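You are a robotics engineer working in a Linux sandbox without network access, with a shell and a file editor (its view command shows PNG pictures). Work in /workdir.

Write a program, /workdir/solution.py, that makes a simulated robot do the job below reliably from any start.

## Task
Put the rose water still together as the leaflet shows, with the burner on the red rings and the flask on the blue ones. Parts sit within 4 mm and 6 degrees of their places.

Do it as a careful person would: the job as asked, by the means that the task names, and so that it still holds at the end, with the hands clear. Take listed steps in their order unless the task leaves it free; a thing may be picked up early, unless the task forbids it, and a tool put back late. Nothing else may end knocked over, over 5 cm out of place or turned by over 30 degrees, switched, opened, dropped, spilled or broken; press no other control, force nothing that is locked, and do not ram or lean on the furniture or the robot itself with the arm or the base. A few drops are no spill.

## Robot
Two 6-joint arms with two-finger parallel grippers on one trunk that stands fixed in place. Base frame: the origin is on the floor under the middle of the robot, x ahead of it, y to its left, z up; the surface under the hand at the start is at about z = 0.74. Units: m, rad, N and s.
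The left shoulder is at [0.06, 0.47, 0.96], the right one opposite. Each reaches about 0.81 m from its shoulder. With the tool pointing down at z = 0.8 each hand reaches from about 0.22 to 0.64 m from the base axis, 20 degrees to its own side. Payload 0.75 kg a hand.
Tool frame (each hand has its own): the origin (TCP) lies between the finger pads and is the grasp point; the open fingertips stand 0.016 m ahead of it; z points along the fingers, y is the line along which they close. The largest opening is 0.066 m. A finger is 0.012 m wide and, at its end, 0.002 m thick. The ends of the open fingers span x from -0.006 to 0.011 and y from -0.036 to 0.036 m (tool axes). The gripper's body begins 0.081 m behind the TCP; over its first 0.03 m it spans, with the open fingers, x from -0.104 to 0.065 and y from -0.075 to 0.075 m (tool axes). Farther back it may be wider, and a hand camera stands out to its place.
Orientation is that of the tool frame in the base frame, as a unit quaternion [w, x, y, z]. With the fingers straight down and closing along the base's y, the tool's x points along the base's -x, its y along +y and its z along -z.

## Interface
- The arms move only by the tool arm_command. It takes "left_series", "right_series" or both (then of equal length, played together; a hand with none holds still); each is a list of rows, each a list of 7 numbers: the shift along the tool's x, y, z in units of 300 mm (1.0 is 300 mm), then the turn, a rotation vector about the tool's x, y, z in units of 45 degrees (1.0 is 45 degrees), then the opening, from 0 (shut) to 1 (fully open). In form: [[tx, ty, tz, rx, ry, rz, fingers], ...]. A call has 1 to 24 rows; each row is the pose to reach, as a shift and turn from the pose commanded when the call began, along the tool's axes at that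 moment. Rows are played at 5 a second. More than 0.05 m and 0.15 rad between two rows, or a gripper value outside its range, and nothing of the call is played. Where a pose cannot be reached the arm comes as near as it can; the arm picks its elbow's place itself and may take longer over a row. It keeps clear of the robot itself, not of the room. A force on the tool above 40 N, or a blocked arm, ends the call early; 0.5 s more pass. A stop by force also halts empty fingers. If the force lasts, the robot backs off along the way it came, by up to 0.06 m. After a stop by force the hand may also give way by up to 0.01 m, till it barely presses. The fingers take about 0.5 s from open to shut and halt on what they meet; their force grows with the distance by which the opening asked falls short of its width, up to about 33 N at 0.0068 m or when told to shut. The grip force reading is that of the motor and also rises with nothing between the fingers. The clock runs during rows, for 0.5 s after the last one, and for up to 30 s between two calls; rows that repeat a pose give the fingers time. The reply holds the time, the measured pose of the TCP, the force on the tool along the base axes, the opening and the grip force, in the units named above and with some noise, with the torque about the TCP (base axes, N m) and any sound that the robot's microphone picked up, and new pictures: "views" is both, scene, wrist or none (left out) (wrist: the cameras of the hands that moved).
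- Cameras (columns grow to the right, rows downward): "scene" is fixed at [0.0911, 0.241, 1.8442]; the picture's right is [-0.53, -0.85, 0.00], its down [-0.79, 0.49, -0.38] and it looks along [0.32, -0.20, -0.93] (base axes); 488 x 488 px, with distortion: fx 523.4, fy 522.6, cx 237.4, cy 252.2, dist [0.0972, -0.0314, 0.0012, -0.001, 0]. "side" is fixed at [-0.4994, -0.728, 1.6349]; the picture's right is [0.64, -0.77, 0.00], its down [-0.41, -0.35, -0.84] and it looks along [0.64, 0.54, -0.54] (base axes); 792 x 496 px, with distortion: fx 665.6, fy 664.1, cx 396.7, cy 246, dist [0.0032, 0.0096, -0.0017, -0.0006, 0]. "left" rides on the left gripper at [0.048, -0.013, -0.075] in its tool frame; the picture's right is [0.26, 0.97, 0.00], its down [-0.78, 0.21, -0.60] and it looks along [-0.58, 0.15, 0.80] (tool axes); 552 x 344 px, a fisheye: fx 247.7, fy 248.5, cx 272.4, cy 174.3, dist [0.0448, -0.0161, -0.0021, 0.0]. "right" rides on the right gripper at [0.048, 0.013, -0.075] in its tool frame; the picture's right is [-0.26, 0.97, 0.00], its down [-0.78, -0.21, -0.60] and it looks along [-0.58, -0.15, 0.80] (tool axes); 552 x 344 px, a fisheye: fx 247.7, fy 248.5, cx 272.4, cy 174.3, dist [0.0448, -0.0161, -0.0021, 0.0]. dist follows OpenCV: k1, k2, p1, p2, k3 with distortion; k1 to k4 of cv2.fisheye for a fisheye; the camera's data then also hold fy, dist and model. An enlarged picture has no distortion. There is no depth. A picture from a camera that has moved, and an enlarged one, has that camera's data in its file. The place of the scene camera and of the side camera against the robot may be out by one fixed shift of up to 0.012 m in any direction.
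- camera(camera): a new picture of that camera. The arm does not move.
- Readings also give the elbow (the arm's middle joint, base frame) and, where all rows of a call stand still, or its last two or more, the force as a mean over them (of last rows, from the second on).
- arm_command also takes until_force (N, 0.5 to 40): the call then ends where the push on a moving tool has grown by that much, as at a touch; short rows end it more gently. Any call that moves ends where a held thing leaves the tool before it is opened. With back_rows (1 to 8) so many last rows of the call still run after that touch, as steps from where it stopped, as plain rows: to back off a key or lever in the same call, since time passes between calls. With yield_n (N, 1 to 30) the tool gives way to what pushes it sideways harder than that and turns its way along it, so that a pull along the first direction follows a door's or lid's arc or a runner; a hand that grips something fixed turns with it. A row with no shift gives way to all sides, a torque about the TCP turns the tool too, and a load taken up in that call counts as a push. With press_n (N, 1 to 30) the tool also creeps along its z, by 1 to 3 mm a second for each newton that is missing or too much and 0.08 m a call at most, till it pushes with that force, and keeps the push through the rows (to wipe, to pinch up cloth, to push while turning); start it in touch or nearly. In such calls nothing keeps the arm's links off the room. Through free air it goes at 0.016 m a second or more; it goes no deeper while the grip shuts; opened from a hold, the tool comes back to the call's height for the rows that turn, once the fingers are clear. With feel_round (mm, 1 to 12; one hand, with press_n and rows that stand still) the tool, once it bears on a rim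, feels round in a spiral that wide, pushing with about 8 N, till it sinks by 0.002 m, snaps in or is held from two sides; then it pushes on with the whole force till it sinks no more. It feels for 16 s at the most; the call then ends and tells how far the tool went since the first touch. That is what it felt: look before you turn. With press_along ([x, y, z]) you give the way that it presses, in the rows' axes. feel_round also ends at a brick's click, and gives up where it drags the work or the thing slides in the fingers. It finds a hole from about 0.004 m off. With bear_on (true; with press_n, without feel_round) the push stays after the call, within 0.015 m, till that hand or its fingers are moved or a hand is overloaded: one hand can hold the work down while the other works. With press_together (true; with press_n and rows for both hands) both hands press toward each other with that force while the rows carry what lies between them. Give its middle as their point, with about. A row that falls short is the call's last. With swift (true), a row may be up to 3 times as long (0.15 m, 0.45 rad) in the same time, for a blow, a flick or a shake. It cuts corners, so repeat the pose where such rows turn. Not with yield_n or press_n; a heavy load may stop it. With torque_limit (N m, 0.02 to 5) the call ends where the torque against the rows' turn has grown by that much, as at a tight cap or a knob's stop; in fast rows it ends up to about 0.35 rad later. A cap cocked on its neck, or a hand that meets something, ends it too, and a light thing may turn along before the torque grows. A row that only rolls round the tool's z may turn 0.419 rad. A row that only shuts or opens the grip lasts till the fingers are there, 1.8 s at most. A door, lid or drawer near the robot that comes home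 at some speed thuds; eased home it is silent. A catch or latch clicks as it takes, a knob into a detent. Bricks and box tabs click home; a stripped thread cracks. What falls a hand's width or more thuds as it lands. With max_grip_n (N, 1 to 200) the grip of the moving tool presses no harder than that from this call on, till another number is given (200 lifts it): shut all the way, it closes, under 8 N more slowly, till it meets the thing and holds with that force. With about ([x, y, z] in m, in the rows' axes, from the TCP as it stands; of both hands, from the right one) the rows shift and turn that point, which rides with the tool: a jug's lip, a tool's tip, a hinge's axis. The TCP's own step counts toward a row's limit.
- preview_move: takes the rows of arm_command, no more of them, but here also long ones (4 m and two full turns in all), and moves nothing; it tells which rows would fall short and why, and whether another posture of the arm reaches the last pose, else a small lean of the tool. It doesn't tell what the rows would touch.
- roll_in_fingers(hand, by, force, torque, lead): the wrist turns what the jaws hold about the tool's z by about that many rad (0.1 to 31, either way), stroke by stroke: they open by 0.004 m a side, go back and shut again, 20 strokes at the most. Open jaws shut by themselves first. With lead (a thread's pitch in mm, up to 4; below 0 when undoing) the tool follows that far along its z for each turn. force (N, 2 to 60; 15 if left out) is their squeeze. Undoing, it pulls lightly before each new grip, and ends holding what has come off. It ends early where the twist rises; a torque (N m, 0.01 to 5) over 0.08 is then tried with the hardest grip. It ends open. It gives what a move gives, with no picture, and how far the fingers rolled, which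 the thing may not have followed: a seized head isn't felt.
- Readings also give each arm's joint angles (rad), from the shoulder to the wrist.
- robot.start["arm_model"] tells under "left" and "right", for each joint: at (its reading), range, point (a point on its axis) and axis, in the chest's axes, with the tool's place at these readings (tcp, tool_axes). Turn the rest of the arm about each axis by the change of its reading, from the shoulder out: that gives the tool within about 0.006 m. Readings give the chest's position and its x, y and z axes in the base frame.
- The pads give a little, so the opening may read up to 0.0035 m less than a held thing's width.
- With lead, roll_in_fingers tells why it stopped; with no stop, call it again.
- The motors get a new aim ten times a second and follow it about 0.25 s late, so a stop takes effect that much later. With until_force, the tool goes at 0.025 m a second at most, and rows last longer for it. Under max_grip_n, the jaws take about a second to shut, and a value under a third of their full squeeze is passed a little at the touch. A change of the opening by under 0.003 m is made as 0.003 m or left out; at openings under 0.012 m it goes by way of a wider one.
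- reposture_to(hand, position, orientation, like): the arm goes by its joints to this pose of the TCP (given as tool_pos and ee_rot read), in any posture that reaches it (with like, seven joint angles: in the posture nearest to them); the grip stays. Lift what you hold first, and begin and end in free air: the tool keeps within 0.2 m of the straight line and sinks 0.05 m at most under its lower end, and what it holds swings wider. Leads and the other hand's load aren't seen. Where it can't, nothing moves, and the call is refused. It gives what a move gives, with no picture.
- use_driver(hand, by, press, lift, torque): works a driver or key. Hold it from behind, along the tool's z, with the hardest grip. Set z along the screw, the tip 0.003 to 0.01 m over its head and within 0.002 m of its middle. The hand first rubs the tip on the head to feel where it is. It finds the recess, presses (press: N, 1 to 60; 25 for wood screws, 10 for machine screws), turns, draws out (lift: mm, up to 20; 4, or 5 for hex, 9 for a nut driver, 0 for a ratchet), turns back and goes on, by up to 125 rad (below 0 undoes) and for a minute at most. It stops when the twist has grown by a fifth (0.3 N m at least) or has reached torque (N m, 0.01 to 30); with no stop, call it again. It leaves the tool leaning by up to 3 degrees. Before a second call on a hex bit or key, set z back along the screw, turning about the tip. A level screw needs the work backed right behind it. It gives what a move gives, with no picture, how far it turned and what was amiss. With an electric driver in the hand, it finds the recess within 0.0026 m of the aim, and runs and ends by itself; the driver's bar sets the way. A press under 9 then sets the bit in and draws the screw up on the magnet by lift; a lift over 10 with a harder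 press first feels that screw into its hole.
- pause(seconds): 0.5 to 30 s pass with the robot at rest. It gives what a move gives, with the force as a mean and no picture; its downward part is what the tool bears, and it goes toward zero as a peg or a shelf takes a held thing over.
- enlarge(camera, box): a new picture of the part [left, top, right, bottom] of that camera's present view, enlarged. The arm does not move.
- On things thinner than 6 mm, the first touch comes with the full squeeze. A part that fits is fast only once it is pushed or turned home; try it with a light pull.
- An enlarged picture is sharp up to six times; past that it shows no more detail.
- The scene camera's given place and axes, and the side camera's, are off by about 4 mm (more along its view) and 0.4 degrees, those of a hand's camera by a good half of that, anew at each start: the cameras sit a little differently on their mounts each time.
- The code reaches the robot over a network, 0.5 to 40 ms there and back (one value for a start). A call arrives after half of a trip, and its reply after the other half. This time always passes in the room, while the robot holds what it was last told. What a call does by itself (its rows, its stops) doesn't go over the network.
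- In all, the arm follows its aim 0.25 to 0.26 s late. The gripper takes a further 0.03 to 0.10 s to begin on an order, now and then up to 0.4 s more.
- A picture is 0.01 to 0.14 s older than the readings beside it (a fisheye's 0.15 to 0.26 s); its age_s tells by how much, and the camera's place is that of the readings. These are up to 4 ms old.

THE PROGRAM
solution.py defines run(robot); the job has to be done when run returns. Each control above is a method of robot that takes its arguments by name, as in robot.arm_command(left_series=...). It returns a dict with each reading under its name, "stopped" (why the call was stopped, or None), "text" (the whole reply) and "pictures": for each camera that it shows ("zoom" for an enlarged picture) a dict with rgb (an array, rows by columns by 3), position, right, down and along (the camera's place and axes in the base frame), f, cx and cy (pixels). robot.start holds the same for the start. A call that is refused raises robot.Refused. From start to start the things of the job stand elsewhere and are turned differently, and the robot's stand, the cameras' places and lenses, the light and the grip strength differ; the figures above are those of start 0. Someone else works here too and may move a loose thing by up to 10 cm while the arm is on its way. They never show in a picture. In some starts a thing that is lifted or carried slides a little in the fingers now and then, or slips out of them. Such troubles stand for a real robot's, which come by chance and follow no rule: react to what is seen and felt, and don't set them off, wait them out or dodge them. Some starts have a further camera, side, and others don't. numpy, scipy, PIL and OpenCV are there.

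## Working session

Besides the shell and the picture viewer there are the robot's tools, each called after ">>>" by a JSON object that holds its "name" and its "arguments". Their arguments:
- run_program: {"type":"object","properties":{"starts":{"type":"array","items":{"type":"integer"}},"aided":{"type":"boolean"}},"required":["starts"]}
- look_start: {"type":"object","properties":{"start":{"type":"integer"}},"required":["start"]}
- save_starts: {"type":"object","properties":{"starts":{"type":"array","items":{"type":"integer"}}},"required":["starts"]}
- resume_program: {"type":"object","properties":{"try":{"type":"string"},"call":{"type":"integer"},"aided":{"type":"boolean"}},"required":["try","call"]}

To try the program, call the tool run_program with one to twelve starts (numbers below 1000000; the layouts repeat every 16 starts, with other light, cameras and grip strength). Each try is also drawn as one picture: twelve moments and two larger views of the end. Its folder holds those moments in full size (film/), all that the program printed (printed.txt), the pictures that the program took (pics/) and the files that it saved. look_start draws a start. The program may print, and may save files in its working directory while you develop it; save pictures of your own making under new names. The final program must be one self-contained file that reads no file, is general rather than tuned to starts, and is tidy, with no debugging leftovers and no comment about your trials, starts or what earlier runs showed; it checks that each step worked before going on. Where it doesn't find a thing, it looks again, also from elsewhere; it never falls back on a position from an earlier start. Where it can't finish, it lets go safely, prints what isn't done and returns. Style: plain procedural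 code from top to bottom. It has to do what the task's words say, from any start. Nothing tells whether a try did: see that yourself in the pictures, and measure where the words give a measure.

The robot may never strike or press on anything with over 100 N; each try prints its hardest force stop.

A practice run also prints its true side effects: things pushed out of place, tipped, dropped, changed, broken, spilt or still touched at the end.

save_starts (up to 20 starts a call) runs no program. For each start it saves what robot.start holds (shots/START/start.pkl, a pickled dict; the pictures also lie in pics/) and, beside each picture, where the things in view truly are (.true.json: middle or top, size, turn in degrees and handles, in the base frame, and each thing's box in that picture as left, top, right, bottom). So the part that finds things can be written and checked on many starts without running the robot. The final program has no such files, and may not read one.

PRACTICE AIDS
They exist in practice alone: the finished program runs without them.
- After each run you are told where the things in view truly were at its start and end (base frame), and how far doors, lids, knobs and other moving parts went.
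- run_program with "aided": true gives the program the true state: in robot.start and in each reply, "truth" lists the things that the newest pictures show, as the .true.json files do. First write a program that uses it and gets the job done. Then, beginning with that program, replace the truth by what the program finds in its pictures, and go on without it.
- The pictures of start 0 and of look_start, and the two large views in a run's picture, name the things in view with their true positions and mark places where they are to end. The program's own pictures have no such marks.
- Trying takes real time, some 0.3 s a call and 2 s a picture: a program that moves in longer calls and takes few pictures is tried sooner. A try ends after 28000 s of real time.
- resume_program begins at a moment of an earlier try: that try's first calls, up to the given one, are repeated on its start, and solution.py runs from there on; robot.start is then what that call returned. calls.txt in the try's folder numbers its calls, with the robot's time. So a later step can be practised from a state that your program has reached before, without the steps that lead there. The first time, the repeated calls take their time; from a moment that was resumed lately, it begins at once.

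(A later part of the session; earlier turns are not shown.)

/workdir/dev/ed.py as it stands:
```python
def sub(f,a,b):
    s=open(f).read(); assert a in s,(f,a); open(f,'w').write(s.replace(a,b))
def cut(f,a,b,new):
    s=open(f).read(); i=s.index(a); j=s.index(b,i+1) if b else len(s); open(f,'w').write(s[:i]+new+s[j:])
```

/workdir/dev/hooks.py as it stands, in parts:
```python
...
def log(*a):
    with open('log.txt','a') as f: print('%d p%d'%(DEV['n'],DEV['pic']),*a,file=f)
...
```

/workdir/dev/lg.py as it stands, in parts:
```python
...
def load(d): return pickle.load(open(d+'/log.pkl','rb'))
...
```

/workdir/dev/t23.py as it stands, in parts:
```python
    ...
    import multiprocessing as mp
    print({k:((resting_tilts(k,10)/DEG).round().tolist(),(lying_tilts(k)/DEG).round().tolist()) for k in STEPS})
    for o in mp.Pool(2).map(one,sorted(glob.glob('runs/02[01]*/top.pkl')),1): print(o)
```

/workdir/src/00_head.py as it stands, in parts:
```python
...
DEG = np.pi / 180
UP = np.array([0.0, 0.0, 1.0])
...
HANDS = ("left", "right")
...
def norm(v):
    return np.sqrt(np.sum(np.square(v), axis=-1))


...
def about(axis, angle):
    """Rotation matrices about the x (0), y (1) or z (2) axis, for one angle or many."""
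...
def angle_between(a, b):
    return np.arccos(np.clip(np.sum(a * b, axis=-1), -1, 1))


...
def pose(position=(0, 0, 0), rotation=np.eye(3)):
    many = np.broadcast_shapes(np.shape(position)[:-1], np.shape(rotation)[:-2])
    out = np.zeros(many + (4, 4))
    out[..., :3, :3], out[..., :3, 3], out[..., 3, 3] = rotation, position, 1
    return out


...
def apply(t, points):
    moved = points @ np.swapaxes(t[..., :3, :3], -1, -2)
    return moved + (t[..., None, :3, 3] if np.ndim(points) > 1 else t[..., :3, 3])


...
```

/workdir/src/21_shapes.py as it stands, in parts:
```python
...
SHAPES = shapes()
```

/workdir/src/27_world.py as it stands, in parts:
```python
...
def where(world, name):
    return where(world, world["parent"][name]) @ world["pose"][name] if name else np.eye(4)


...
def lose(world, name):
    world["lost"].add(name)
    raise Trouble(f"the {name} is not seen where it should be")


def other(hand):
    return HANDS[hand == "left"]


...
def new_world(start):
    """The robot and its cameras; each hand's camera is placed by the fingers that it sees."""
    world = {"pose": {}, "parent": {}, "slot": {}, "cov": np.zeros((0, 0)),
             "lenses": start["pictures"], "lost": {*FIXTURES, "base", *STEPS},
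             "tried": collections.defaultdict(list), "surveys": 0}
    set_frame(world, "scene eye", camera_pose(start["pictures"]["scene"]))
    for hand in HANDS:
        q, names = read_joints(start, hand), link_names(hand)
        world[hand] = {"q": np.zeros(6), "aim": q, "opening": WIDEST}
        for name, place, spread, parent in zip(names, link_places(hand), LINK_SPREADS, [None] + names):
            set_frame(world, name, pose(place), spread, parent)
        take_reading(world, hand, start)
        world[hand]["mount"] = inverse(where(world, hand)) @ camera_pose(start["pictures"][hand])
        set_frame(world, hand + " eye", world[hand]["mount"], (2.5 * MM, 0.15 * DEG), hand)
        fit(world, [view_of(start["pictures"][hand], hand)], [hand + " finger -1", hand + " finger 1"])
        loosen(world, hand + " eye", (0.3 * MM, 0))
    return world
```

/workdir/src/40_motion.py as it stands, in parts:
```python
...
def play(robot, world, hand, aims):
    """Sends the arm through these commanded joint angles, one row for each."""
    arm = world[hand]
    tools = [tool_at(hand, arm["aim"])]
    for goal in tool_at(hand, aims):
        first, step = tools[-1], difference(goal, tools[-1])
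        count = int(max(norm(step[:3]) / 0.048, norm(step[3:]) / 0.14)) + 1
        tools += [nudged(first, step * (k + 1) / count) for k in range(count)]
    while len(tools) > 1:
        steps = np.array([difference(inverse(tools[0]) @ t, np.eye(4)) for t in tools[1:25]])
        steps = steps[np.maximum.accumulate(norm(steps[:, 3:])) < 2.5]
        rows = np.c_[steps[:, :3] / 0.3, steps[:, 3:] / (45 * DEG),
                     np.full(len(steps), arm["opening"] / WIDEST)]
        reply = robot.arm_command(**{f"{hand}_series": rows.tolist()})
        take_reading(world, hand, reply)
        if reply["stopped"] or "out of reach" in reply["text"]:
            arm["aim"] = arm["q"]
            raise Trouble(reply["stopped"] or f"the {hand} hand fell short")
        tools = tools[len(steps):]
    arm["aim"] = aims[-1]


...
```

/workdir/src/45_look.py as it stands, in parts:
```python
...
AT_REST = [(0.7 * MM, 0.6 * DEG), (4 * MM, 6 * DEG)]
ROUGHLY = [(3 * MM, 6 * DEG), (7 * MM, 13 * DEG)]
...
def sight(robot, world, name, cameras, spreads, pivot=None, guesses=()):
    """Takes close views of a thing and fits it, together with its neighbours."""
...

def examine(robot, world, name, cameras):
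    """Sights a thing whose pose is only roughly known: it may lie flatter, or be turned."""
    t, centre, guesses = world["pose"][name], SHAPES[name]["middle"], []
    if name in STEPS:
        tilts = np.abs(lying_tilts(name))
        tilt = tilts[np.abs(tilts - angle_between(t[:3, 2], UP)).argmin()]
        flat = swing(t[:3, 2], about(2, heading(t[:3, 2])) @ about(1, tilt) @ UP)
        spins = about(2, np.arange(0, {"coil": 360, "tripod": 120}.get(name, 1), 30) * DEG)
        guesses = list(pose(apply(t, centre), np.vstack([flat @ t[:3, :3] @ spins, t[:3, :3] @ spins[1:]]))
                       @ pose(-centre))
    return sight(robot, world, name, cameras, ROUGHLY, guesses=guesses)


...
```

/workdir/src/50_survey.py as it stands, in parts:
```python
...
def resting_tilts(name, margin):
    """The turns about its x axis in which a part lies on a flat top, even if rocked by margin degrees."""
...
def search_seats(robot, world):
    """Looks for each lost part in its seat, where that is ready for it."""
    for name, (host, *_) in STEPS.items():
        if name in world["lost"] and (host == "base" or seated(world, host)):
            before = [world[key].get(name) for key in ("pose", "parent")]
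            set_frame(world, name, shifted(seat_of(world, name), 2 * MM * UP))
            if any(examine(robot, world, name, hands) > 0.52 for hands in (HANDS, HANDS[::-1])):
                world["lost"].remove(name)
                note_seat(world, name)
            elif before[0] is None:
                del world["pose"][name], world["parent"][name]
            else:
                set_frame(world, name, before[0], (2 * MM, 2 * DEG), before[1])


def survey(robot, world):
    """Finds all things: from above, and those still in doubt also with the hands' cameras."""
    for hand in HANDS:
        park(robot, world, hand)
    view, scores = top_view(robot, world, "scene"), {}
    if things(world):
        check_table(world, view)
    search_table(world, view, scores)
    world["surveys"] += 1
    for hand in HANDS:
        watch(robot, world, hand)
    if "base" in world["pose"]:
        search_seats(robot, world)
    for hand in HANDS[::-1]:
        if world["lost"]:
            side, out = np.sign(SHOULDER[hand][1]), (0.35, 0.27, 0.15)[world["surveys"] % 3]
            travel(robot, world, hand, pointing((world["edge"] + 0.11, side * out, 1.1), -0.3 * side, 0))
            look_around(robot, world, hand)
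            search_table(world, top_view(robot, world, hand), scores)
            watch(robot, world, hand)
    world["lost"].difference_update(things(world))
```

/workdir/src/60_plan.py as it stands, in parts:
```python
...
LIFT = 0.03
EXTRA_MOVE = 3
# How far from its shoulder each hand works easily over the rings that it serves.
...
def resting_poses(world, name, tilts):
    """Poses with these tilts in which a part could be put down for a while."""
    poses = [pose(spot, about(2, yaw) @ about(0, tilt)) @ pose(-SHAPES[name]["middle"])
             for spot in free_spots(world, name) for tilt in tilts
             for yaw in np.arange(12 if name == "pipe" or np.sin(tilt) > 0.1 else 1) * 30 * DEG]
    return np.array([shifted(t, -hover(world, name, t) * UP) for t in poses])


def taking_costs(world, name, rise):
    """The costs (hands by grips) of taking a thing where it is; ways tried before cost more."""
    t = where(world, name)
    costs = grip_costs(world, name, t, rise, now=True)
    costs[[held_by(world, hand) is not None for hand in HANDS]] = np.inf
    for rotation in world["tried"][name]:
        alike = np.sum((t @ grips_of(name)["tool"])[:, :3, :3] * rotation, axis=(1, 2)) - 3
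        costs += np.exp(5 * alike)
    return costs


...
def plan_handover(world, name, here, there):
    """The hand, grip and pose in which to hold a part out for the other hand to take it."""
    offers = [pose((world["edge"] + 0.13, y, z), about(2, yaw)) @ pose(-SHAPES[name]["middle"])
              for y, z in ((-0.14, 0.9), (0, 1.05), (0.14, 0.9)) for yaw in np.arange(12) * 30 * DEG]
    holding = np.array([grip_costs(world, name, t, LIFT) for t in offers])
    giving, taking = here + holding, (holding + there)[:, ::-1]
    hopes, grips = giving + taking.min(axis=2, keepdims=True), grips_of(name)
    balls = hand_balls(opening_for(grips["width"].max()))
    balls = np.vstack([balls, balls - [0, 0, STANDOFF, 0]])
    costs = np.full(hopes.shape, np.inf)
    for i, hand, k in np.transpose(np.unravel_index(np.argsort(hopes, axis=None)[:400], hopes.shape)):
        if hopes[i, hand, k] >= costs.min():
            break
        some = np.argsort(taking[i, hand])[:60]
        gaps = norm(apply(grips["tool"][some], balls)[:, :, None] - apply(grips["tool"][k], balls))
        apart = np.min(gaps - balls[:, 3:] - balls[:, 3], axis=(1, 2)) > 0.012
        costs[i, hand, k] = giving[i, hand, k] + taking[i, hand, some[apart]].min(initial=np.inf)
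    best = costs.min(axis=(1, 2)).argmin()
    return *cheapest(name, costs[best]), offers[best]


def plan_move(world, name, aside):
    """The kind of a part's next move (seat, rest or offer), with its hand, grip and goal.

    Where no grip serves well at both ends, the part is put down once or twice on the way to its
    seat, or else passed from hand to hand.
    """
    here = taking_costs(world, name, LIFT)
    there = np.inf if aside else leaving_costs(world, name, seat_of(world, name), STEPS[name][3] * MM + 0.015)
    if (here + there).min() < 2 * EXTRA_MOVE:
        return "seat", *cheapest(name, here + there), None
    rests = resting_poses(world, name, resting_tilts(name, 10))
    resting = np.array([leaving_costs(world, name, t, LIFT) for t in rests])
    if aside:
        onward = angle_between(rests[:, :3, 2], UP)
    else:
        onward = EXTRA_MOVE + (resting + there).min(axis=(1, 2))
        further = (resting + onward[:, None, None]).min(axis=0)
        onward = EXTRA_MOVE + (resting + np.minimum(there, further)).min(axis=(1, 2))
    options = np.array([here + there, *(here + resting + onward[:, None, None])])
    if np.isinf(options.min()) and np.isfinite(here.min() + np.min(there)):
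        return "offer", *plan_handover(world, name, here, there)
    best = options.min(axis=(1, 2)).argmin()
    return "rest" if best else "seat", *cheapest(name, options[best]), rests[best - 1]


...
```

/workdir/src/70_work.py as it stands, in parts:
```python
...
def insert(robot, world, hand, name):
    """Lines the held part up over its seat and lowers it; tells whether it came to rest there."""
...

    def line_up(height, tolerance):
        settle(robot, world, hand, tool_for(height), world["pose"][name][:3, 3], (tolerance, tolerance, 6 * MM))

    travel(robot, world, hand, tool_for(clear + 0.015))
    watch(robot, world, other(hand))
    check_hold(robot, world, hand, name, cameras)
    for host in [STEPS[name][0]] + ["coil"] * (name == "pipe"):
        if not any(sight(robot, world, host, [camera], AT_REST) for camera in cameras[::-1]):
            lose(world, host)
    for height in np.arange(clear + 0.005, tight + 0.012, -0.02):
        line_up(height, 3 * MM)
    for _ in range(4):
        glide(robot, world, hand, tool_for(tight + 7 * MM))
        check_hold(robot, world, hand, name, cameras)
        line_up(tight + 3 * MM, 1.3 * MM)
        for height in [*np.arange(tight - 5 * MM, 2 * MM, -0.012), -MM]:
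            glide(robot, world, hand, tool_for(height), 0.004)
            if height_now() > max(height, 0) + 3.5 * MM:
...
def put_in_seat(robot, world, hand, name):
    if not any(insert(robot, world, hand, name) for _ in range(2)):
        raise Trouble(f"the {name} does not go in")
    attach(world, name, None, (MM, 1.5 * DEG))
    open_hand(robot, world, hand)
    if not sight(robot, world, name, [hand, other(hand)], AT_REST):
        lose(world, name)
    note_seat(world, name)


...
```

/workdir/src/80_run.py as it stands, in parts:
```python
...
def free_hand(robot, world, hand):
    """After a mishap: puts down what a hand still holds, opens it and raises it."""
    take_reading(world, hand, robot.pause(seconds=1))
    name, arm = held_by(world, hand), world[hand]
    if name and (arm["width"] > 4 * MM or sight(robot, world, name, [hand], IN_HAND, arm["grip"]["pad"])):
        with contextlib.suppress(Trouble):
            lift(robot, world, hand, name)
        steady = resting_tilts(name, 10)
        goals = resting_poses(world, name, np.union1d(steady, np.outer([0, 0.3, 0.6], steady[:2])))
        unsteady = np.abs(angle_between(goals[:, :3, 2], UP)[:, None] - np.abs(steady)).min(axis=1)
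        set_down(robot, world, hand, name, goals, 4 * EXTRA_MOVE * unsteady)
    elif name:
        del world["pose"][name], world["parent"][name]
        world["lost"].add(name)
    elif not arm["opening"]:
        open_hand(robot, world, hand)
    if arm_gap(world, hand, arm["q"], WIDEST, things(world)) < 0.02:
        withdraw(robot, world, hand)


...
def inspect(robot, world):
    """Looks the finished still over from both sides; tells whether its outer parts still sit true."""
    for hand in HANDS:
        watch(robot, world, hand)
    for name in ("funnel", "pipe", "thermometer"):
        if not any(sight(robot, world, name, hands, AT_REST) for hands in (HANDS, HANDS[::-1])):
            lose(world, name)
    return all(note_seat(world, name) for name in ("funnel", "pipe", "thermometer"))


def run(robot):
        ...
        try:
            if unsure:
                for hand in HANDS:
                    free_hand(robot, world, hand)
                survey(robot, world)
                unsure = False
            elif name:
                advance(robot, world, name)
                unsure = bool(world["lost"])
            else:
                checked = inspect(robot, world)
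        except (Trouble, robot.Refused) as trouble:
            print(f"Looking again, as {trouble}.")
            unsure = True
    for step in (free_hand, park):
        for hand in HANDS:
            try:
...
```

```bash
cd /workdir && python - <<'E'
import sys; sys.path.insert(0,'dev')
from ed import *
f='src/60_plan.py'
sub(f,'''    costs = np.full(hopes.shape, np.inf)
''','''    centres, costs = apply(grips["tool"], balls[:, :3]), np.full(hopes.shape, np.inf)
''')
sub(f,'''        gaps = norm(apply(grips["tool"][some], balls)[:, :, None] - apply(grips["tool"][k], balls))
        apart = np.min(gaps - balls[:, 3:] - balls[:, 3], axis=(1, 2)) > 0.012
''','''        gaps = norm(centres[some, :, None] - centres[k]) - balls[:, 3:] - balls[:, 3]
        apart = gaps.min(axis=(1, 2)) > 0.012
''')
E
time python dev/t23.py | tail -n +2
```

```text
L3(0.59 0.66 0.76) drag l R lean 23 [-34.  -9.](0.57 0.65 0.73) coil:r w16 lean39 th52 ther:r w30 lean23 th98 t17
L4(0.53 0.69 0.59) drag l B lean 23 [-25. -25.](0.52 0.66 0.57) flas:l w40 lean20 th98>[0.44 0.32] t90rest flas:l w18 lean38 th52 t17
L5(0.56 0.60 0.71) !!there is no way to take the wick coil:r w16 lean38 th52 ther:r w30 lean47 th52 t11
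L7(0.51 0.65 0.72) drag l R lean 8 [-34.  -9.](0.50 0.65 0.70) ther:r w30 lean46 th52 t6
L9(0.53 0.60 0.70) flas:r w40 lean23 th68 coil:r w16 lean41 th52 ther:r w30 lean51 th52 t4
L10(0.61 0.77 0.64) drag l B lean 30 [-39. -39.](0.60 0.71 0.59) flas:l w18 lean54 th52 funn:r w38 lean46 th52 trip:r w12 lean52 th52 coil:r w16 lean52 th52 t11
L12(0.60 0.63 0.74) drag l R lean 23 [-24.  -6.](0.59 0.62 0.72) ther:r w30 lean14 th7>[ 0.38 -0.  ] t51rest ther:l w30 lean13 th38 t13
L13(0.66 0.75 0.63) drag l B lean 23 [-75.   0.](0.65 0.70 0.62) drag l B lean 15 [-34.  -9.](0.65 0.68 0.61) pipe:r w10 lean31 th32>[ 0.46 -0.14] t0offer0.86 yaw 90 pipe:l w10 lean47 th47 t26
L14(0.61 0.66 0.73) drag l R lean 23 [-25. -25.](0.60 0.65 0.69) pipe:r w10 lean23 th21>[ 0.37 -0.14] t0offer0.86 yaw 120 pipe:l w10 lean44 th44 t49
L0(0.58 0.63 0.73) drag l R lean 15 [-45.   0.](0.54 0.62 0.71) ther:r w30 lean4 th15>[ 0.43 -0.18] t51rest ther:r w30 lean2 th52 t11
L1(0.51 0.59 0.70) flas:r w40 lean13 th98>[0.29 0.01] t90rest flas:r w40 lean30 th60 ther:r w30 lean42 th52 t11
L2(0.68 0.55 0.65) drag r R lean 30 [-15.  26.](0.65 0.54 0.66) coil:r w8 lean6 th90>[ 0.4  -0.14] t90rest coil:r w16 lean30 th60 t8
real	1m33.914s
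user	2m25.370s
sys	0m4.468s
```

```bash
cd /workdir && sed -i 's/resting_tilts(name, 10)/resting_tilts(name, STEADY)/' src/60_plan.py src/80_run.py && sed -i 's/^EXTRA_MOVE = 3/EXTRA_MOVE = 3\nSTEADY = 7/' src/60_plan.py && sed -i 's/resting_tilts(k,10)/resting_tilts(k,STEADY)/; s/sorted(glob.glob(.runs\/02\[01\]\*\/top.pkl.)),1)/[f for f in sorted(glob.glob("runs\/02[01]*\/top.pkl")) if len(sys.argv)<2 or str(int(f.split("start")[1].split("\/")[0])%16) in sys.argv[1:]],1)/' dev/t23.py && python dev/t23.py 5 && python - <<'E'
import pickle,glob
for f in sorted(glob.glob('runs/02[01]*/top.pkl')):
    T=pickle.load(open(f,'rb'))[2]; print('L%d'%(int(f.split('start')[1].split('/')[0])%16),{k:t['tilt'] for k,t in T.items() if t.get('tilt',0)>3})
E
```

```text
{'burner': ([0.0, 90.0, 137.0, 180.0], [0.0, 90.0, 137.0, 180.0]), 'wick': ([0.0, 70.0, 109.0, 180.0], [0.0, 70.0, 90.0, 109.0, 180.0]), 'stove': ([0.0, 90.0, 180.0], [0.0, 90.0, 180.0]), 'boiler': ([0.0, 123.0, 180.0], [0.0, 123.0, 180.0]), 'column': ([0.0, 90.0, 180.0], [0.0, 90.0, 180.0]), 'basket': ([0.0, 90.0, 125.0, 180.0], [0.0, 90.0, 125.0, 180.0]), 'dome': ([0.0, 77.0, 121.0, 180.0], [0.0, 65.0, 77.0, 121.0, 180.0]), 'flask': ([0.0, 90.0, 180.0], [0.0, 90.0, 119.0, 180.0]), 'funnel': ([0.0, 61.0, 180.0], [0.0, 61.0, 180.0]), 'tripod': ([0.0, 90.0, 180.0], [0.0, 90.0, 180.0]), 'bucket': ([0.0, 89.0, 180.0], [0.0, 89.0, 180.0]), 'coil': ([49.0, 90.0, 180.0], [0.0, 49.0, 90.0, 180.0]), 'pipe': ([-91.0, 91.0], [0.0, -91.0, 91.0]), 'thermometer': ([51.0, 90.0, 180.0], [0.0, 51.0, 90.0, 180.0])}
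L5(0.56 0.60 0.71) wick:l w14 lean10 th75>[0.54 0.27] t70rest wick:l w14 lean32 th38 coil:r w16 lean38 th52 ther:r w30 lean47 th52 t13
L3 {'funnel': 18, 'coil': 90, 'thermometer': 90}
L4 {'flask': 90}
L5 {'burner': 22, 'wick': 70, 'boiler': 13, 'flask': 12, 'funnel': 7, 'coil': 90}
L7 {'stove': 12}
L9 {'burner': 18, 'flask': 90, 'coil': 90}
L10 {'thermometer': 21}
L12 {'boiler': 12, 'flask': 18}
L13 {'burner': 27, 'stove': 12}
L14 {'boiler': 12}
L0 {'tripod': 11}
L1 {'flask': 91}
L2 {'stove': 12, 'boiler': 16, 'coil': 90}
```

```bash
cd /workdir && python dev/sn.py 4 330 22:8:407,441,391,363 22:6:372,399 && sed -n '/DONE bucket/,/DONE coil/p' runs/022_start8/log.txt | grep see
```

```text
362 p161   see coil r0.62/422 d [-0.2 -0.5  0.8] [ 1.   0.8 -2.7] hands 0.1 0.1  err [ 6.  -1.6 -0.6] tilt 0/0
364 p162   see coil r0.60/420 d [ 0.   0.  -0.4] [ 0.2 -0.1 -0.3] hands 0.0 0.1  err [ 6.1 -1.6 -1. ] tilt 0/0
370 p163   see coil r0.62/434 d [-0.4  0.4  0. ] [0.3 0.1 0. ] hands 0.0 0.1  err [ 6.4 -1.7 -0.6] tilt 0/1
373 p165   see coil r0.62/431 l0.64/410 d [0.1 0.  0.5] [ 0.1 -0.   0.1] hands 0.1 0.6 off [ 0.1 -1.6 89.9] 0.6 err [ 6.5 -0.4 -0.4] tilt 1/1
374 p166   see bucket l0.71/151 d [ 0.1 -0.1 -0.1] [-0.2 -0.1  0. ] hands 0.1 0.1  err [ 5.8 -0.6 -0.5] tilt 0/0
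381 p168   see coil r0.57/371 l0.56/224 d [-0.  -0.1  0.1] [0.2 0.2 0.6] hands 0.1 0.3 off [-0.8 -1.4 20.3] 0.9 err [ 6.6  0.1 -0.1] tilt 1/1
386 p170   see coil r0.47/300 l0.53/90 d [ 0.1 -0.7  0.5] [ 0.8  0.3 -0.8] hands 0.1 0.1 off [ 0.8 -1.4  0.1] 1.1 err [ 7.1 -0.7 -1.2] tilt 1/0
391 p172   see coil r0.53/280 l0.53/107 d [-0.1  0.5  0.5] [ 0.8  0.3 -1.8] hands 0.1 0.2 off [ 0.4 -0.1  0.5] 0.4 err [ 7.  -0.2 -0.7] tilt 0/0
```

View /workdir/v/a.png

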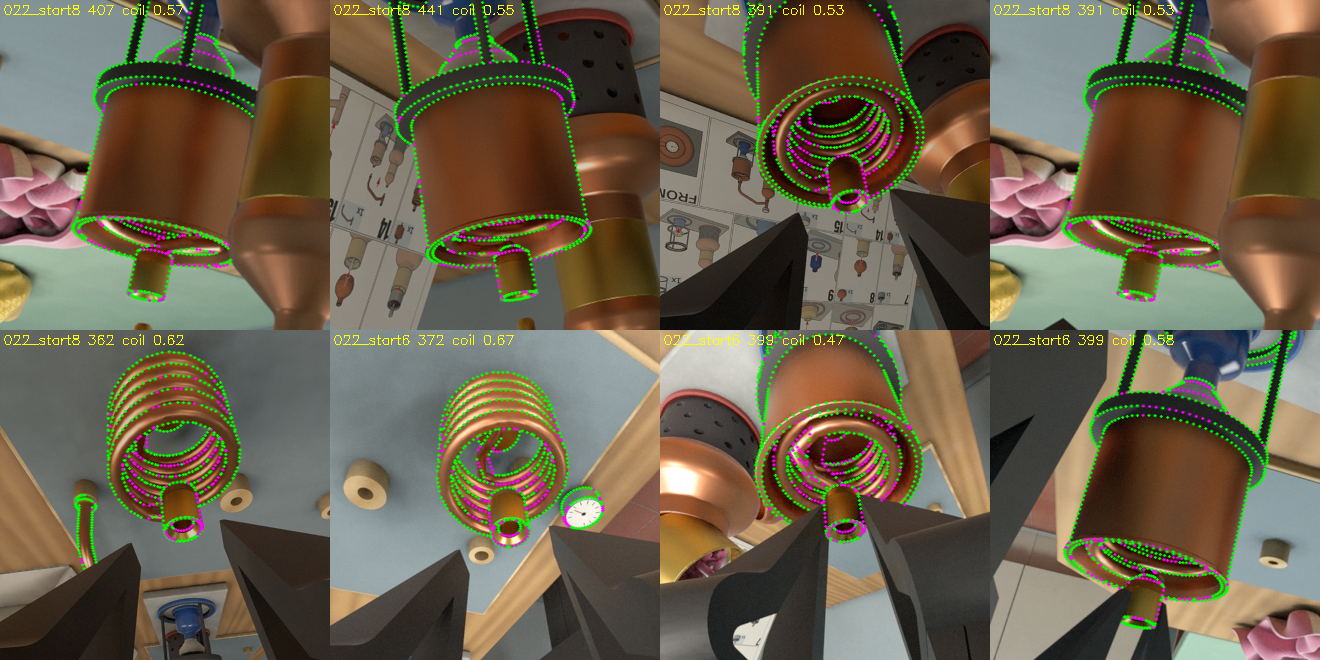

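```bash
cd /workdir && python - <<'E'
import sys; sys.path.insert(0,'dev')
from ed import *
f='src/45_look.py'
sub(f,'''def examine(''','''def check_still(robot, world, name, hand):
    """Sights a thing that should not have moved with both hands' cameras, if need be twice."""
    if not any(sight(robot, world, name, [first, other(first)], AT_REST) for first in (hand, other(hand))):
        lose(world, name)


def examine(''')
f='src/70_work.py'
sub(f,'''        if not any(sight(robot, world, host, [camera], AT_REST) for camera in cameras[::-1]):
            lose(world, host)
''','''        check_still(robot, world, host, other(hand))
''')
sub(f,'''    if not sight(robot, world, name, [hand, other(hand)], AT_REST):
        lose(world, name)
''','''    check_still(robot, world, name, hand)
''')
f='src/80_run.py'
sub(f,'''        if not any(sight(robot, world, name, hands, AT_REST) for hands in (HANDS, HANDS[::-1])):
            lose(world, name)
''','''        check_still(robot, world, name, "right")
''')
sub(f,'''unsure = bool(world["lost"])''','''unsure = bool(world["lost"]) or world["thud"]''')
sub('src/27_world.py','"surveys": 0}','"surveys": 0, "thud": False}')
sub('src/40_motion.py','''        if reply["stopped"] or''','''        world["thud"] |= "thud" in reply["text"]
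        if reply["stopped"] or''')
f='src/50_survey.py'
sub(f,'''    world["surveys"] += 1
''','''    world.update(surveys=world["surveys"] + 1, thud=False)
''')
sub(f,'''            if any(examine(robot, world, name, hands) > 0.52 for hands in (HANDS, HANDS[::-1])):
''','''            centre = SHAPES[name]["middle"]
            cocked = [where(world, name) @ pose(centre, about(2, yaw) @ about(0, tilt)) @ pose(-centre)
                      for yaw in np.arange(8) * 45 * DEG for tilt in (25 * DEG, 50 * DEG)]
            if (any(examine(robot, world, name, hands) > 0.52 for hands in (HANDS, HANDS[::-1]))
                    or world["tried"][name] and sight(robot, world, name, HANDS, ROUGHLY[1:], None, cocked) > 0.58):
''')
f='src/60_plan.py'
sub(f,'''    rests = resting_poses(world, name, resting_tilts(name, STEADY))
''','''    rests = resting_poses(world, name, resting_tilts(name, STEADY))
    tolls = EXTRA_MOVE + 2 * shakiness(name, rests)
''')
sub(f,"onward = angle_between(rests[:, :3, 2], UP)","onward = tolls + angle_between(rests[:, :3, 2], UP)")
sub(f,"onward = EXTRA_MOVE + (","onward = tolls + (")
sub(f,'''def taking_costs''','''def shakiness(name, poses):
    """How far (rad) a part in these poses is from one in which it rests firmly."""
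    tilts = angle_between(poses[:, :3, 2], UP)
    return np.abs(tilts[:, None] - np.abs(resting_tilts(name, 2 * STEADY))).min(axis=1)


def taking_costs''')
f='src/80_run.py'
sub(f,'''        unsteady = np.abs(angle_between(goals[:, :3, 2], UP)[:, None] - np.abs(steady)).min(axis=1)
''','')
sub(f,"4 * EXTRA_MOVE * unsteady","4 * EXTRA_MOVE * shakiness(name, goals)")
E
./build.sh dev/hooks.py
```

```text
(no output)
```

>>> {"name": "run_program", "arguments": {"starts": [1,2,3,4,5,10,13], "aided": true}}

```text
start 1: the program ran to its end; ended at 825 s after 616 calls; force stops 0; side effects: none; picture: runs/023_start1/film.png
truly, at the start (base frame, m): still base middle [0.437, 0.058, 0.751], turned -90.0 degrees; spirit burner middle [0.304, 0.273, 0.767], turned -81.0 degrees; wick holder middle [0.28, 0.47, 0.755], turned 53.0 degrees; stove ring middle [0.353, 0.445, 0.783], turned -95.0 degrees; copper boiler middle [0.544, 0.424, 0.782], turned 129.0 degrees; brass column middle [0.363, 0.349, 0.776], turned 116.0 degrees; petal basket middle [0.412, 0.264, 0.777], turned -95.0 degrees; onion dome middle [0.514, 0.285, 0.779], turned -95.0 degrees; blue flask middle [0.245, -0.183, 0.759], turned 82.0 degrees; small funnel middle [0.331, -0.103, 0.757], turned 112.0 degrees; tripod middle [0.503, -0.354, 0.795], turned -90.0 degrees; cooling bucket middle [0.458, -0.153, 0.785], turned 123.0 degrees; cooling coil middle [0.39, -0.276, 0.801], turned 122.0 degrees; swan neck pipe middle [0.55, -0.219, 0.797], turned -90.0 degrees; thermometer middle [0.388, -0.39, 0.764], turned -140.0 degrees; boiler board middle [0.43, 0.358, 0.752], turned -95.0 degrees
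truly, at the end (base frame, m): still base middle [0.437, 0.058, 0.751], turned -90.0 degrees; spirit burner middle [0.437, 0.122, 0.773], turned 165.0 degrees; wick holder middle [0.437, 0.122, 0.793], turned 18.0 degrees; stove ring middle [0.437, 0.122, 0.789], turned 115.0 degrees; copper boiler middle [0.437, 0.122, 0.847], turned 99.0 degrees; brass column middle [0.437, 0.123, 0.896], turned 91.0 degrees; petal basket middle [0.437, 0.123, 0.909], turned -118.0 degrees; onion dome middle [0.437, 0.123, 0.943], turned -113.0 degrees; blue flask middle [0.437, -0.011, 0.781], turned -44.0 degrees; small funnel middle [0.437, -0.011, 0.811], turned -133.0 degrees; tripod middle [0.436, -0.013, 0.801], turned -90.0 degrees; cooling bucket middle [0.436, -0.013, 0.875], turned 124.0 degrees; cooling coil middle [0.437, -0.013, 0.884], turned -124.0 degrees; swan neck pipe middle [0.559, -0.182, 0.756], turned -75.0 degrees; thermometer middle [0.388, -0.39, 0.764], turned -140.0 degrees
Looking again, as stopped in row 6 (right hand): the held thing left the tool; the commanded pose is now the measured one.
Looking again, as there is no way to take the pipe.
Looking again, as there is no way to take the pipe.
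Looking again, as there is no way to take the pipe.
Looking again, as there is no way to take the pipe.
Looking again, as there is no way to take the pipe.
Looking again, as there is no way to take the pipe.
Looking again, as there is no way to take the pipe.
Not done; these parts are not in place: pipe, thermometer
calls 616 real 1199 cpu 185

start 2: the program ran to its end; ended at 803 s after 553 calls; force stops 0; side effects: none; picture: runs/023_start2/film.png
truly, at the start (base frame, m): still base middle [0.451, -0.023, 0.751], turned -173.0 degrees; spirit burner middle [0.338, 0.235, 0.767], turned 25.0 degrees; wick holder middle [0.404, 0.487, 0.755], turned -137.0 degrees; stove ring middle [0.316, 0.463, 0.781], turned 74.0 degrees; copper boiler middle [0.545, 0.484, 0.781], turned 152.0 degrees; brass column middle [0.413, 0.333, 0.776], turned -90.0 degrees; petal basket middle [0.44, 0.255, 0.777], turned -179.0 degrees; onion dome middle [0.526, 0.307, 0.779], turned -166.0 degrees; blue flask middle [0.308, -0.162, 0.775], turned 18.0 degrees; small funnel middle [0.359, -0.242, 0.767], turned 47.0 degrees; tripod middle [0.5, -0.382, 0.795], turned 97.0 degrees; cooling bucket middle [0.443, -0.17, 0.785], turned -90.0 degrees; cooling coil middle [0.516, -0.248, 0.781], turned -78.0 degrees; swan neck pipe middle [0.55, -0.219, 0.797], turned -90.0 degrees; thermometer middle [0.308, -0.356, 0.764], turned 130.0 degrees; cooler board middle [0.438, -0.262, 0.771], turned -90.0 degrees
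truly, at the end (base frame, m): still base middle [0.451, -0.023, 0.751], turned -173.0 degrees; spirit burner middle [0.514, -0.015, 0.773], turned -97.0 degrees; stove ring middle [0.514, -0.015, 0.789], turned -90.0 degrees; copper boiler middle [0.514, -0.014, 0.847], turned 40.0 degrees; brass column middle [0.513, -0.014, 0.896], turned 162.0 degrees; petal basket middle [0.514, -0.014, 0.909], turned -117.0 degrees; onion dome middle [0.514, -0.014, 0.943], turned 102.0 degrees; blue flask middle [0.382, -0.031, 0.781], turned 20.0 degrees; small funnel middle [0.382, -0.031, 0.811], turned -54.0 degrees; tripod middle [0.382, -0.031, 0.801], turned -172.0 degrees; cooling bucket middle [0.382, -0.03, 0.875], turned -77.0 degrees; cooling coil middle [0.382, -0.029, 0.884], turned 3.0 degrees; swan neck pipe middle [0.448, -0.021, 0.967], turned -173.0 degrees; thermometer middle [0.515, -0.014, 1.01], turned -101.0 degrees
Looking again, as the coil cannot be put down as it is held.
The still is put together.
calls 553 real 1267 cpu 184

start 3: the program ran to its end; ended at 927 s after 731 calls; force stops 0; side effects: none; picture: runs/023_start3/film.png
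truly, at the start (base frame, m): still base middle [0.539, 0.042, 0.751], turned -91.0 degrees; spirit burner middle [0.384, 0.254, 0.767], turned -91.0 degrees; wick holder middle [0.33, 0.247, 0.755], turned -7.0 degrees; stove ring middle [0.402, 0.466, 0.783], turned -151.0 degrees; copper boiler middle [0.559, 0.476, 0.782], turned 140.0 degrees; brass column middle [0.574, 0.361, 0.776], turned 6.0 degrees; petal basket middle [0.462, 0.321, 0.777], turned -174.0 degrees; onion dome middle [0.579, 0.277, 0.779], turned -91.0 degrees; blue flask middle [0.361, -0.155, 0.775], turned -11.0 degrees; small funnel middle [0.335, -0.237, 0.757], turned 133.0 degrees; tripod middle [0.476, -0.278, 0.795], turned -10.0 degrees; cooling bucket middle [0.366, -0.058, 0.775], turned -148.0 degrees; cooling coil middle [0.384, -0.476, 0.771], turned 1.0 degrees; swan neck pipe middle [0.6, -0.219, 0.797], turned -90.0 degrees; thermometer middle [0.706, -0.314, 0.755], turned 33.0 degrees; boiler board middle [0.491, 0.344, 0.752], turned -91.0 degrees
truly, at the end (base frame, m): still base middle [0.498, 0.029, 0.751], turned -88.0 degrees; spirit burner middle [0.494, 0.093, 0.773], turned -46.0 degrees; wick holder middle [0.494, 0.093, 0.793], turned 95.0 degrees; stove ring middle [0.494, 0.093, 0.789], turned -90.0 degrees; copper boiler middle [0.494, 0.093, 0.847], turned 103.0 degrees; brass column middle [0.495, 0.093, 0.896], turned -17.0 degrees; petal basket middle [0.495, 0.092, 0.909], turned -124.0 degrees; onion dome middle [0.495, 0.094, 0.943], turned -107.0 degrees; blue flask middle [0.502, -0.041, 0.781], turned 13.0 degrees; small funnel middle [0.502, -0.04, 0.811], turned 178.0 degrees; tripod middle [0.501, -0.041, 0.801], turned 32.0 degrees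; cooling bucket middle [0.5, -0.041, 0.875], turned -178.0 degrees; cooling coil middle [0.5, -0.04, 0.884], turned 121.0 degrees; swan neck pipe middle [0.497, 0.027, 0.967], turned -88.0 degrees; thermometer middle [0.706, -0.314, 0.755], turned 33.0 degrees
Looking again, as stopped in row 14 (right hand): the held thing left the tool; the commanded pose is now the measured one.
Looking again, as the flask is not seen where it should be.
Looking again, as there is no way to take the thermometer.
Looking again, as there is no way to take the thermometer.
Looking again, as there is no way to take the thermometer.
Looking again, as there is no way to take the thermometer.
Looking again, as there is no way to take the thermometer.
Looking again, as there is no way to take the thermometer.
Looking again, as there is no way to take the thermometer.
Looking again, as there is no way to take the thermometer.
Not done; these parts are not in place: thermometer
calls 731 real 1389 cpu 209

start 4: the program ran to its end; ended at 709 s after 529 calls; force stops 0; side effects: none; picture: runs/023_start4/film.png
truly, at the start (base frame, m): still base middle [0.426, 0.039, 0.751], turned 13.0 degrees; spirit burner middle [0.335, 0.233, 0.767], turned 145.0 degrees; wick holder middle [0.388, 0.48, 0.755], turned -79.0 degrees; stove ring middle [0.337, 0.413, 0.783], turned -92.0 degrees; copper boiler middle [0.533, 0.394, 0.782], turned 2.0 degrees; brass column middle [0.394, 0.326, 0.776], turned -92.0 degrees; petal basket middle [0.406, 0.236, 0.777], turned -92.0 degrees; onion dome middle [0.531, 0.254, 0.779], turned 98.0 degrees; blue flask middle [0.243, -0.147, 0.76], turned 96.0 degrees; small funnel middle [0.372, -0.228, 0.767], turned -96.0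 degrees; tripod middle [0.508, -0.349, 0.795], turned -89.0 degrees; cooling bucket middle [0.407, -0.15, 0.785], turned 93.0 degrees; cooling coil middle [0.283, -0.378, 0.791], turned 176.0 degrees; swan neck pipe middle [0.553, -0.213, 0.797], turned -89.0 degrees; thermometer middle [0.41, -0.351, 0.764], turned -87.0 degrees; boiler board middle [0.42, 0.331, 0.752], turned -92.0 degrees
truly, at the end (base frame, m): still base middle [0.365, 0.08, 0.751], turned 14.0 degrees; spirit burner middle [0.303, 0.065, 0.773], turned 120.0 degrees; stove ring middle [0.302, 0.065, 0.789], turned -151.0 degrees; copper boiler middle [0.302, 0.066, 0.847], turned -58.0 degrees; brass column middle [0.302, 0.066, 0.896], turned -128.0 degrees; petal basket middle [0.302, 0.066, 0.909], turned -112.0 degrees; onion dome middle [0.302, 0.065, 0.943], turned 72.0 degrees; blue flask middle [0.432, 0.097, 0.781], turned 153.0 degrees; small funnel middle [0.432, 0.098, 0.811], turned -140.0 degrees; tripod middle [0.433, 0.096, 0.801], turned -106.0 degrees; cooling bucket middle [0.433, 0.095, 0.875], turned 24.0 degrees; cooling coil middle [0.433, 0.096, 0.884], turned 131.0 degrees; swan neck pipe middle [0.368, 0.08, 0.967], turned 13.0 degrees; thermometer middle [0.303, 0.065, 1.01], turned -119.0 degrees
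Looking again, as the base is not seen where it should be.
The still is put together.
calls 529 real 1144 cpu 153

start 5: the program ran to its end; ended at 662 s after 495 calls; force stops 0; side effects: none; picture: runs/023_start5/film.png
truly, at the start (base frame, m): still base middle [0.467, 0.031, 0.751], turned -95.0 degrees; spirit burner middle [0.27, 0.263, 0.764], turned -110.0 degrees; wick holder middle [0.584, 0.386, 0.75], turned 91.0 degrees; stove ring middle [0.361, 0.452, 0.783], turned 80.0 degrees; copper boiler middle [0.571, 0.481, 0.779], turned 35.0 degrees; brass column middle [0.414, 0.337, 0.776], turned 7.0 degrees; petal basket middle [0.419, 0.262, 0.777], turned -85.0 degrees; onion dome middle [0.502, 0.35, 0.779], turned 44.0 degrees; blue flask middle [0.333, -0.102, 0.768], turned 73.0 degrees; small funnel middle [0.318, -0.223, 0.768], turned 27.0 degrees; tripod middle [0.433, -0.37, 0.795], turned -95.0 degrees; cooling bucket middle [0.409, -0.23, 0.785], turned -149.0 degrees; cooling coil middle [0.349, -0.479, 0.771], turned -178.0 degrees; swan neck pipe middle [0.531, -0.235, 0.797], turned -93.0 degrees; thermometer middle [0.284, -0.282, 0.764], turned -160.0 degrees; boiler board middle [0.42, 0.357, 0.752], turned -85.0 degrees
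truly, at the end (base frame, m): still base middle [0.467, 0.031, 0.751], turned -95.0 degrees; spirit burner middle [0.472, 0.094, 0.773], turned 43.0 degrees; wick holder middle [0.472, 0.094, 0.793], turned 72.0 degrees; stove ring middle [0.471, 0.095, 0.789], turned 161.0 degrees; copper boiler middle [0.472, 0.094, 0.847], turned -14.0 degrees; brass column middle [0.471, 0.095, 0.896], turned 93.0 degrees; petal basket middle [0.471, 0.095, 0.909], turned 177.0 degrees; onion dome middle [0.471, 0.094, 0.943], turned 16.0 degrees; blue flask middle [0.461, -0.039, 0.781], turned 47.0 degrees; small funnel middle [0.461, -0.039, 0.811], turned -73.0 degrees; tripod middle [0.461, -0.039, 0.801], turned -95.0 degrees; cooling bucket middle [0.46, -0.039, 0.875], turned -118.0 degrees; cooling coil middle [0.461, -0.039, 0.884], turned 6.0 degrees; swan neck pipe middle [0.466, 0.028, 0.967], turned -95.0 degrees; thermometer middle [0.472, 0.095, 1.01], turned 107.0 degrees
The still is put together.
calls 495 real 1089 cpu 126

start 10: the program ran to its end; ended at 1279 s after 868 calls; force stops 0; side effects: none; picture: runs/023_start10/film.png
truly, at the start (base frame, m): still base middle [0.536, 0.052, 0.751], turned 28.0 degrees; spirit burner middle [0.424, 0.261, 0.767], turned -92.0 degrees; wick holder middle [0.494, 0.44, 0.765], turned 88.0 degrees; stove ring middle [0.398, 0.42, 0.783], turned 33.0 degrees; copper boiler middle [0.634, 0.398, 0.782], turned 155.0 degrees; brass column middle [0.508, 0.345, 0.776], turned -92.0 degrees; petal basket middle [0.519, 0.254, 0.777], turned -92.0 degrees; onion dome middle [0.624, 0.249, 0.779], turned -53.0 degrees; blue flask middle [0.415, -0.146, 0.775], turned 155.0 degrees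; small funnel middle [0.438, -0.237, 0.769], turned -90.0 degrees; tripod middle [0.662, -0.371, 0.795], turned 100.0 degrees; cooling bucket middle [0.543, -0.17, 0.785], turned -90.0 degrees; cooling coil middle [0.512, -0.325, 0.801], turned 6.0 degrees; swan neck pipe middle [0.65, -0.219, 0.797], turned -90.0 degrees; thermometer middle [0.387, -0.334, 0.754], turned -121.0 degrees; cooler board middle [0.538, -0.262, 0.771], turned -90.0 degrees
truly, at the end (base frame, m): still base middle [0.505, 0.02, 0.751], turned 30.0 degrees; spirit burner middle [0.448, -0.012, 0.773], turned 132.0 degrees; wick holder middle [0.448, -0.012, 0.793], turned -71.0 degrees; stove ring middle [0.449, -0.011, 0.789], turned 110.0 degrees; copper boiler middle [0.45, -0.01, 0.847], turned 115.0 degrees; brass column middle [0.449, -0.009, 0.896], turned -60.0 degrees; petal basket middle [0.45, -0.009, 0.909], turned -159.0 degrees; onion dome middle [0.449, -0.009, 0.943], turned -89.0 degrees; blue flask middle [0.566, 0.054, 0.781], turned 120.0 degrees; small funnel middle [0.565, 0.055, 0.811], turned -94.0 degrees; tripod middle [0.565, 0.055, 0.801], turned -91.0 degrees; cooling bucket middle [0.563, -0.178, 0.785], turned 86.0 degrees; cooling coil middle [0.512, -0.325, 0.801], turned 6.0 degrees; swan neck pipe middle [0.65, -0.219, 0.797], turned -90.0 degrees; thermometer middle [0.387, -0.334, 0.754], turned -121.0 degrees
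Looking again, as stopped in row 5 (left hand): the arm was blocked; the commanded pose is now the measured one.
Looking again, as the stove is not seen in the fingers.
Looking again, as the bucket cannot be put down as it is held.
Looking again, as the bucket cannot be put down as it is held.
Looking again, as the bucket cannot be put down as it is held.
Looking again, as the bucket is not seen where it should be.
Looking again, as the bucket cannot be put down as it is held.
Looking again, as the bucket cannot be put down as it is held.
Looking again, as the bucket cannot be put down as it is held.
Looking again, as the bucket cannot be put down as it is held.
Not done; these parts are not in place: bucket, coil, pipe, thermometer
calls 868 real 1828 cpu 305

start 13: the program ran to its end; ended at 971 s after 682 calls; force stops 0; side effects: none; picture: runs/023_start13/film.png
truly, at the start (base frame, m): still base middle [0.522, 0.039, 0.751], turned 74.0 degrees; spirit burner middle [0.382, 0.25, 0.765], turned -117.0 degrees; wick holder middle [0.66, 0.3, 0.765], turned 1.0 degrees; stove ring middle [0.38, 0.376, 0.781], turned -78.0 degrees; copper boiler middle [0.577, 0.439, 0.782], turned 78.0 degrees; brass column middle [0.513, 0.333, 0.776], turned -90.0 degrees; petal basket middle [0.472, 0.255, 0.777], turned 139.0 degrees; onion dome middle [0.6, 0.263, 0.779], turned 96.0 degrees; blue flask middle [0.39, -0.159, 0.775], turned -124.0 degrees; small funnel middle [0.4, -0.225, 0.767], turned -70.0 degrees; tripod middle [0.449, -0.4, 0.795], turned 123.0 degrees; cooling bucket middle [0.56, -0.189, 0.785], turned -25.0 degrees; cooling coil middle [0.572, -0.311, 0.801], turned -41.0 degrees; swan neck pipe middle [0.643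, -0.238, 0.797], turned -92.0 degrees; thermometer middle [0.407, -0.301, 0.764], turned -109.0 degrees; boiler board middle [0.538, 0.338, 0.752], turned -90.0 degrees
truly, at the end (base frame, m): still base middle [0.456, 0.033, 0.751], turned 87.0 degrees; spirit burner middle [0.453, -0.03, 0.773], turned 7.0 degrees; wick holder middle [0.453, -0.03, 0.793], turned -48.0 degrees; stove ring middle [0.453, -0.031, 0.789], turned 12.0 degrees; copper boiler middle [0.452, -0.031, 0.847], turned -11.0 degrees; brass column middle [0.451, -0.031, 0.896], turned -130.0 degrees; petal basket middle [0.452, -0.031, 0.909], turned -175.0 degrees; onion dome middle [0.451, -0.031, 0.943], turned 28.0 degrees; blue flask middle [0.459, 0.103, 0.781], turned -169.0 degrees; small funnel middle [0.459, 0.103, 0.811], turned 23.0 degrees; tripod middle [0.458, 0.102, 0.801], turned 88.0 degrees; cooling bucket middle [0.459, 0.103, 0.875], turned -47.0 degrees; cooling coil middle [0.459, 0.103, 0.884], turned 56.0 degrees; swan neck pipe middle [0.455, 0.037, 0.967], turned 87.0 degrees; thermometer middle [0.451, -0.03, 1.01], turned -2.0 degrees
Looking again, as stopped in row 5 (left hand): the held thing left the tool; the commanded pose is now the measured one.
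Looking again, as stopped in row 5 (left hand): the held thing left the tool; the commanded pose is now the measured one.
Looking again, as the column is not seen where it should be.
The still is put together.
calls 682 real 1412 cpu 202
```

```bash
cd /workdir; cat > dev/ev.sh <<'E'
#!/bin/sh
# usage: ev.sh RUN  -> events of all starts
for d in runs/$1_start*; do echo "== $d"; grep "TROUBLE\|DRAG\|NOTSEEN\|TEXT\| rest \| offer \|aside\|Traceback" $d/log.txt | sed 's/ d \[.*//; s/; the commanded pose.*one//; s/ p[0-9]* / /' | cut -c1-130 | uniq -f1 | head -${2:-25}; done
E
chmod +x dev/ev.sh; dev/ev.sh 023 22
```

```text
== runs/023_start1
237  PLAN flask  right w40 lean 14 rest [294.3  31.7 759.7] tilt 90
244  PLAN flask  right w40 lean 16 rest [285.1  22.6 759.7] tilt 90
432 TEXT ['stopped in row 6 (right hand): the held thing left the tool']
432 TROUBLE in play stopped in row 6 (right hand): the held thing left the tool
435   NOTSEEN pipe r0.20/44
456 TROUBLE in plan_move there is no way to take the pipe
== runs/023_start10
20 DRAG left 0.048 [array([-35., -35.,   0.])]
40 TEXT ['stopped in row 5 (left hand): the arm was blocked']
40 TROUBLE in play stopped in row 5 (left hand): the arm was blocked
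142   NOTSEEN stove l0.74/211 r0.26/191
142 TROUBLE in check_hold the stove is not seen in the fingers
362  PLAN funnel  right w38 lean 4 offer [ 467.2 -140.   883. ] tilt 0
369  PLAN funnel  right w38 lean 9 offer [ 467.2 -140.   883. ] tilt 0
425  PLAN tripod  right w12 lean 22 offer [ 467.2 -140.   855. ] tilt 0
432  PLAN tripod  right w12 lean 51 offer [467.2 140.  855. ] tilt 0
485  PLAN bucket  right w3 lean 37 rest [417.2 160.  740. ] tilt 0
501 TROUBLE in set_down the bucket cannot be put down as it is held
536  PLAN bucket  right w3 lean 37 rest [447.5 177.5 776.7] tilt 89
540  PLAN bucket  right w3 lean 37 rest [417.2 160.  740. ] tilt 0
550 TROUBLE in set_down the bucket cannot be put down as it is held
586  PLAN bucket  right w3 lean 37 rest [447.5 177.5 776.7] tilt 89
590  PLAN bucket  right w3 lean 38 rest [417.2 160.  740. ] tilt 0
599 TROUBLE in set_down the bucket cannot be put down as it is held
635  PLAN bucket  right w3 lean 37 rest [447.5 177.5 776.7] tilt 89
639   NOTSEEN bucket r0.13/174
640   NOTSEEN bucket r0.14/174
640 TROUBLE in lose the bucket is not seen where it should be
664  PLAN bucket  right w3 lean 34 rest [447.5 177.5 776.7] tilt 89
== runs/023_start13
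23 DRAG left 0.048 [array([-68., -18.,   0.])]
34 TEXT ['stopped in row 5 (left hand): the held thing left the tool']
34 TROUBLE in play stopped in row 5 (left hand): the held thing left the tool
63 DRAG left 0.048 [array([-77., -21.,   0.])]
74 TEXT ['stopped in row 5 (left hand): the held thing left the tool']
74 TROUBLE in play stopped in row 5 (left hand): the held thing left the tool
103 DRAG left 0.048 [array([-65.,   0.,   0.])]
277   NOTSEEN column l0.09/181
277 TROUBLE in lose the column is not seen where it should be
576  PLAN pipe  right w10 lean 46 offer [ 454.4   -0.  1007. ] tilt 0
581  PLAN pipe  right w10 lean 44 offer [ 454.4   -0.  1007. ] tilt 0
== runs/023_start2
389  PLAN coil  right w8 lean 6 rest [ 454.8 -118.9  781. ] tilt 90
393  PLAN coil  right w8 lean 6 rest [ 485.9 -170.   781. ] tilt 90
402 TROUBLE in set_down the coil cannot be put down as it is held
435  PLAN coil  right w16 lean 7 rest [ 464.8 -128.9  781. ] tilt 90
== runs/023_start3
23 DRAG left 0.055 [array([-43., -12.,   0.])]
295 TEXT ['stopped in row 14 (right hand): the held thing left the tool']
295 TROUBLE in play stopped in row 14 (right hand): the held thing left the tool
299 TROUBLE in check_hold the flask is not in the fingers
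302   NOTSEEN flask r0.06/41
308   NOTSEEN flask r0.11/105
308 TROUBLE in lose the flask is not seen where it should be
524 TROUBLE in plan_move there is no way to take the thermometer
== runs/023_start4
23 DRAG left 0.048 [array([-26., -15.,   0.])]
27   NOTSEEN base l0.11/360
27 TROUBLE in lose the base is not seen where it should be
260  PLAN flask  right w40 lean 20 rest [474.8 -65.1 759.7] tilt 90
267  PLAN flask  right w40 lean 14 rest [474.8 -65.1 759.7] tilt 90
== runs/023_start5
```

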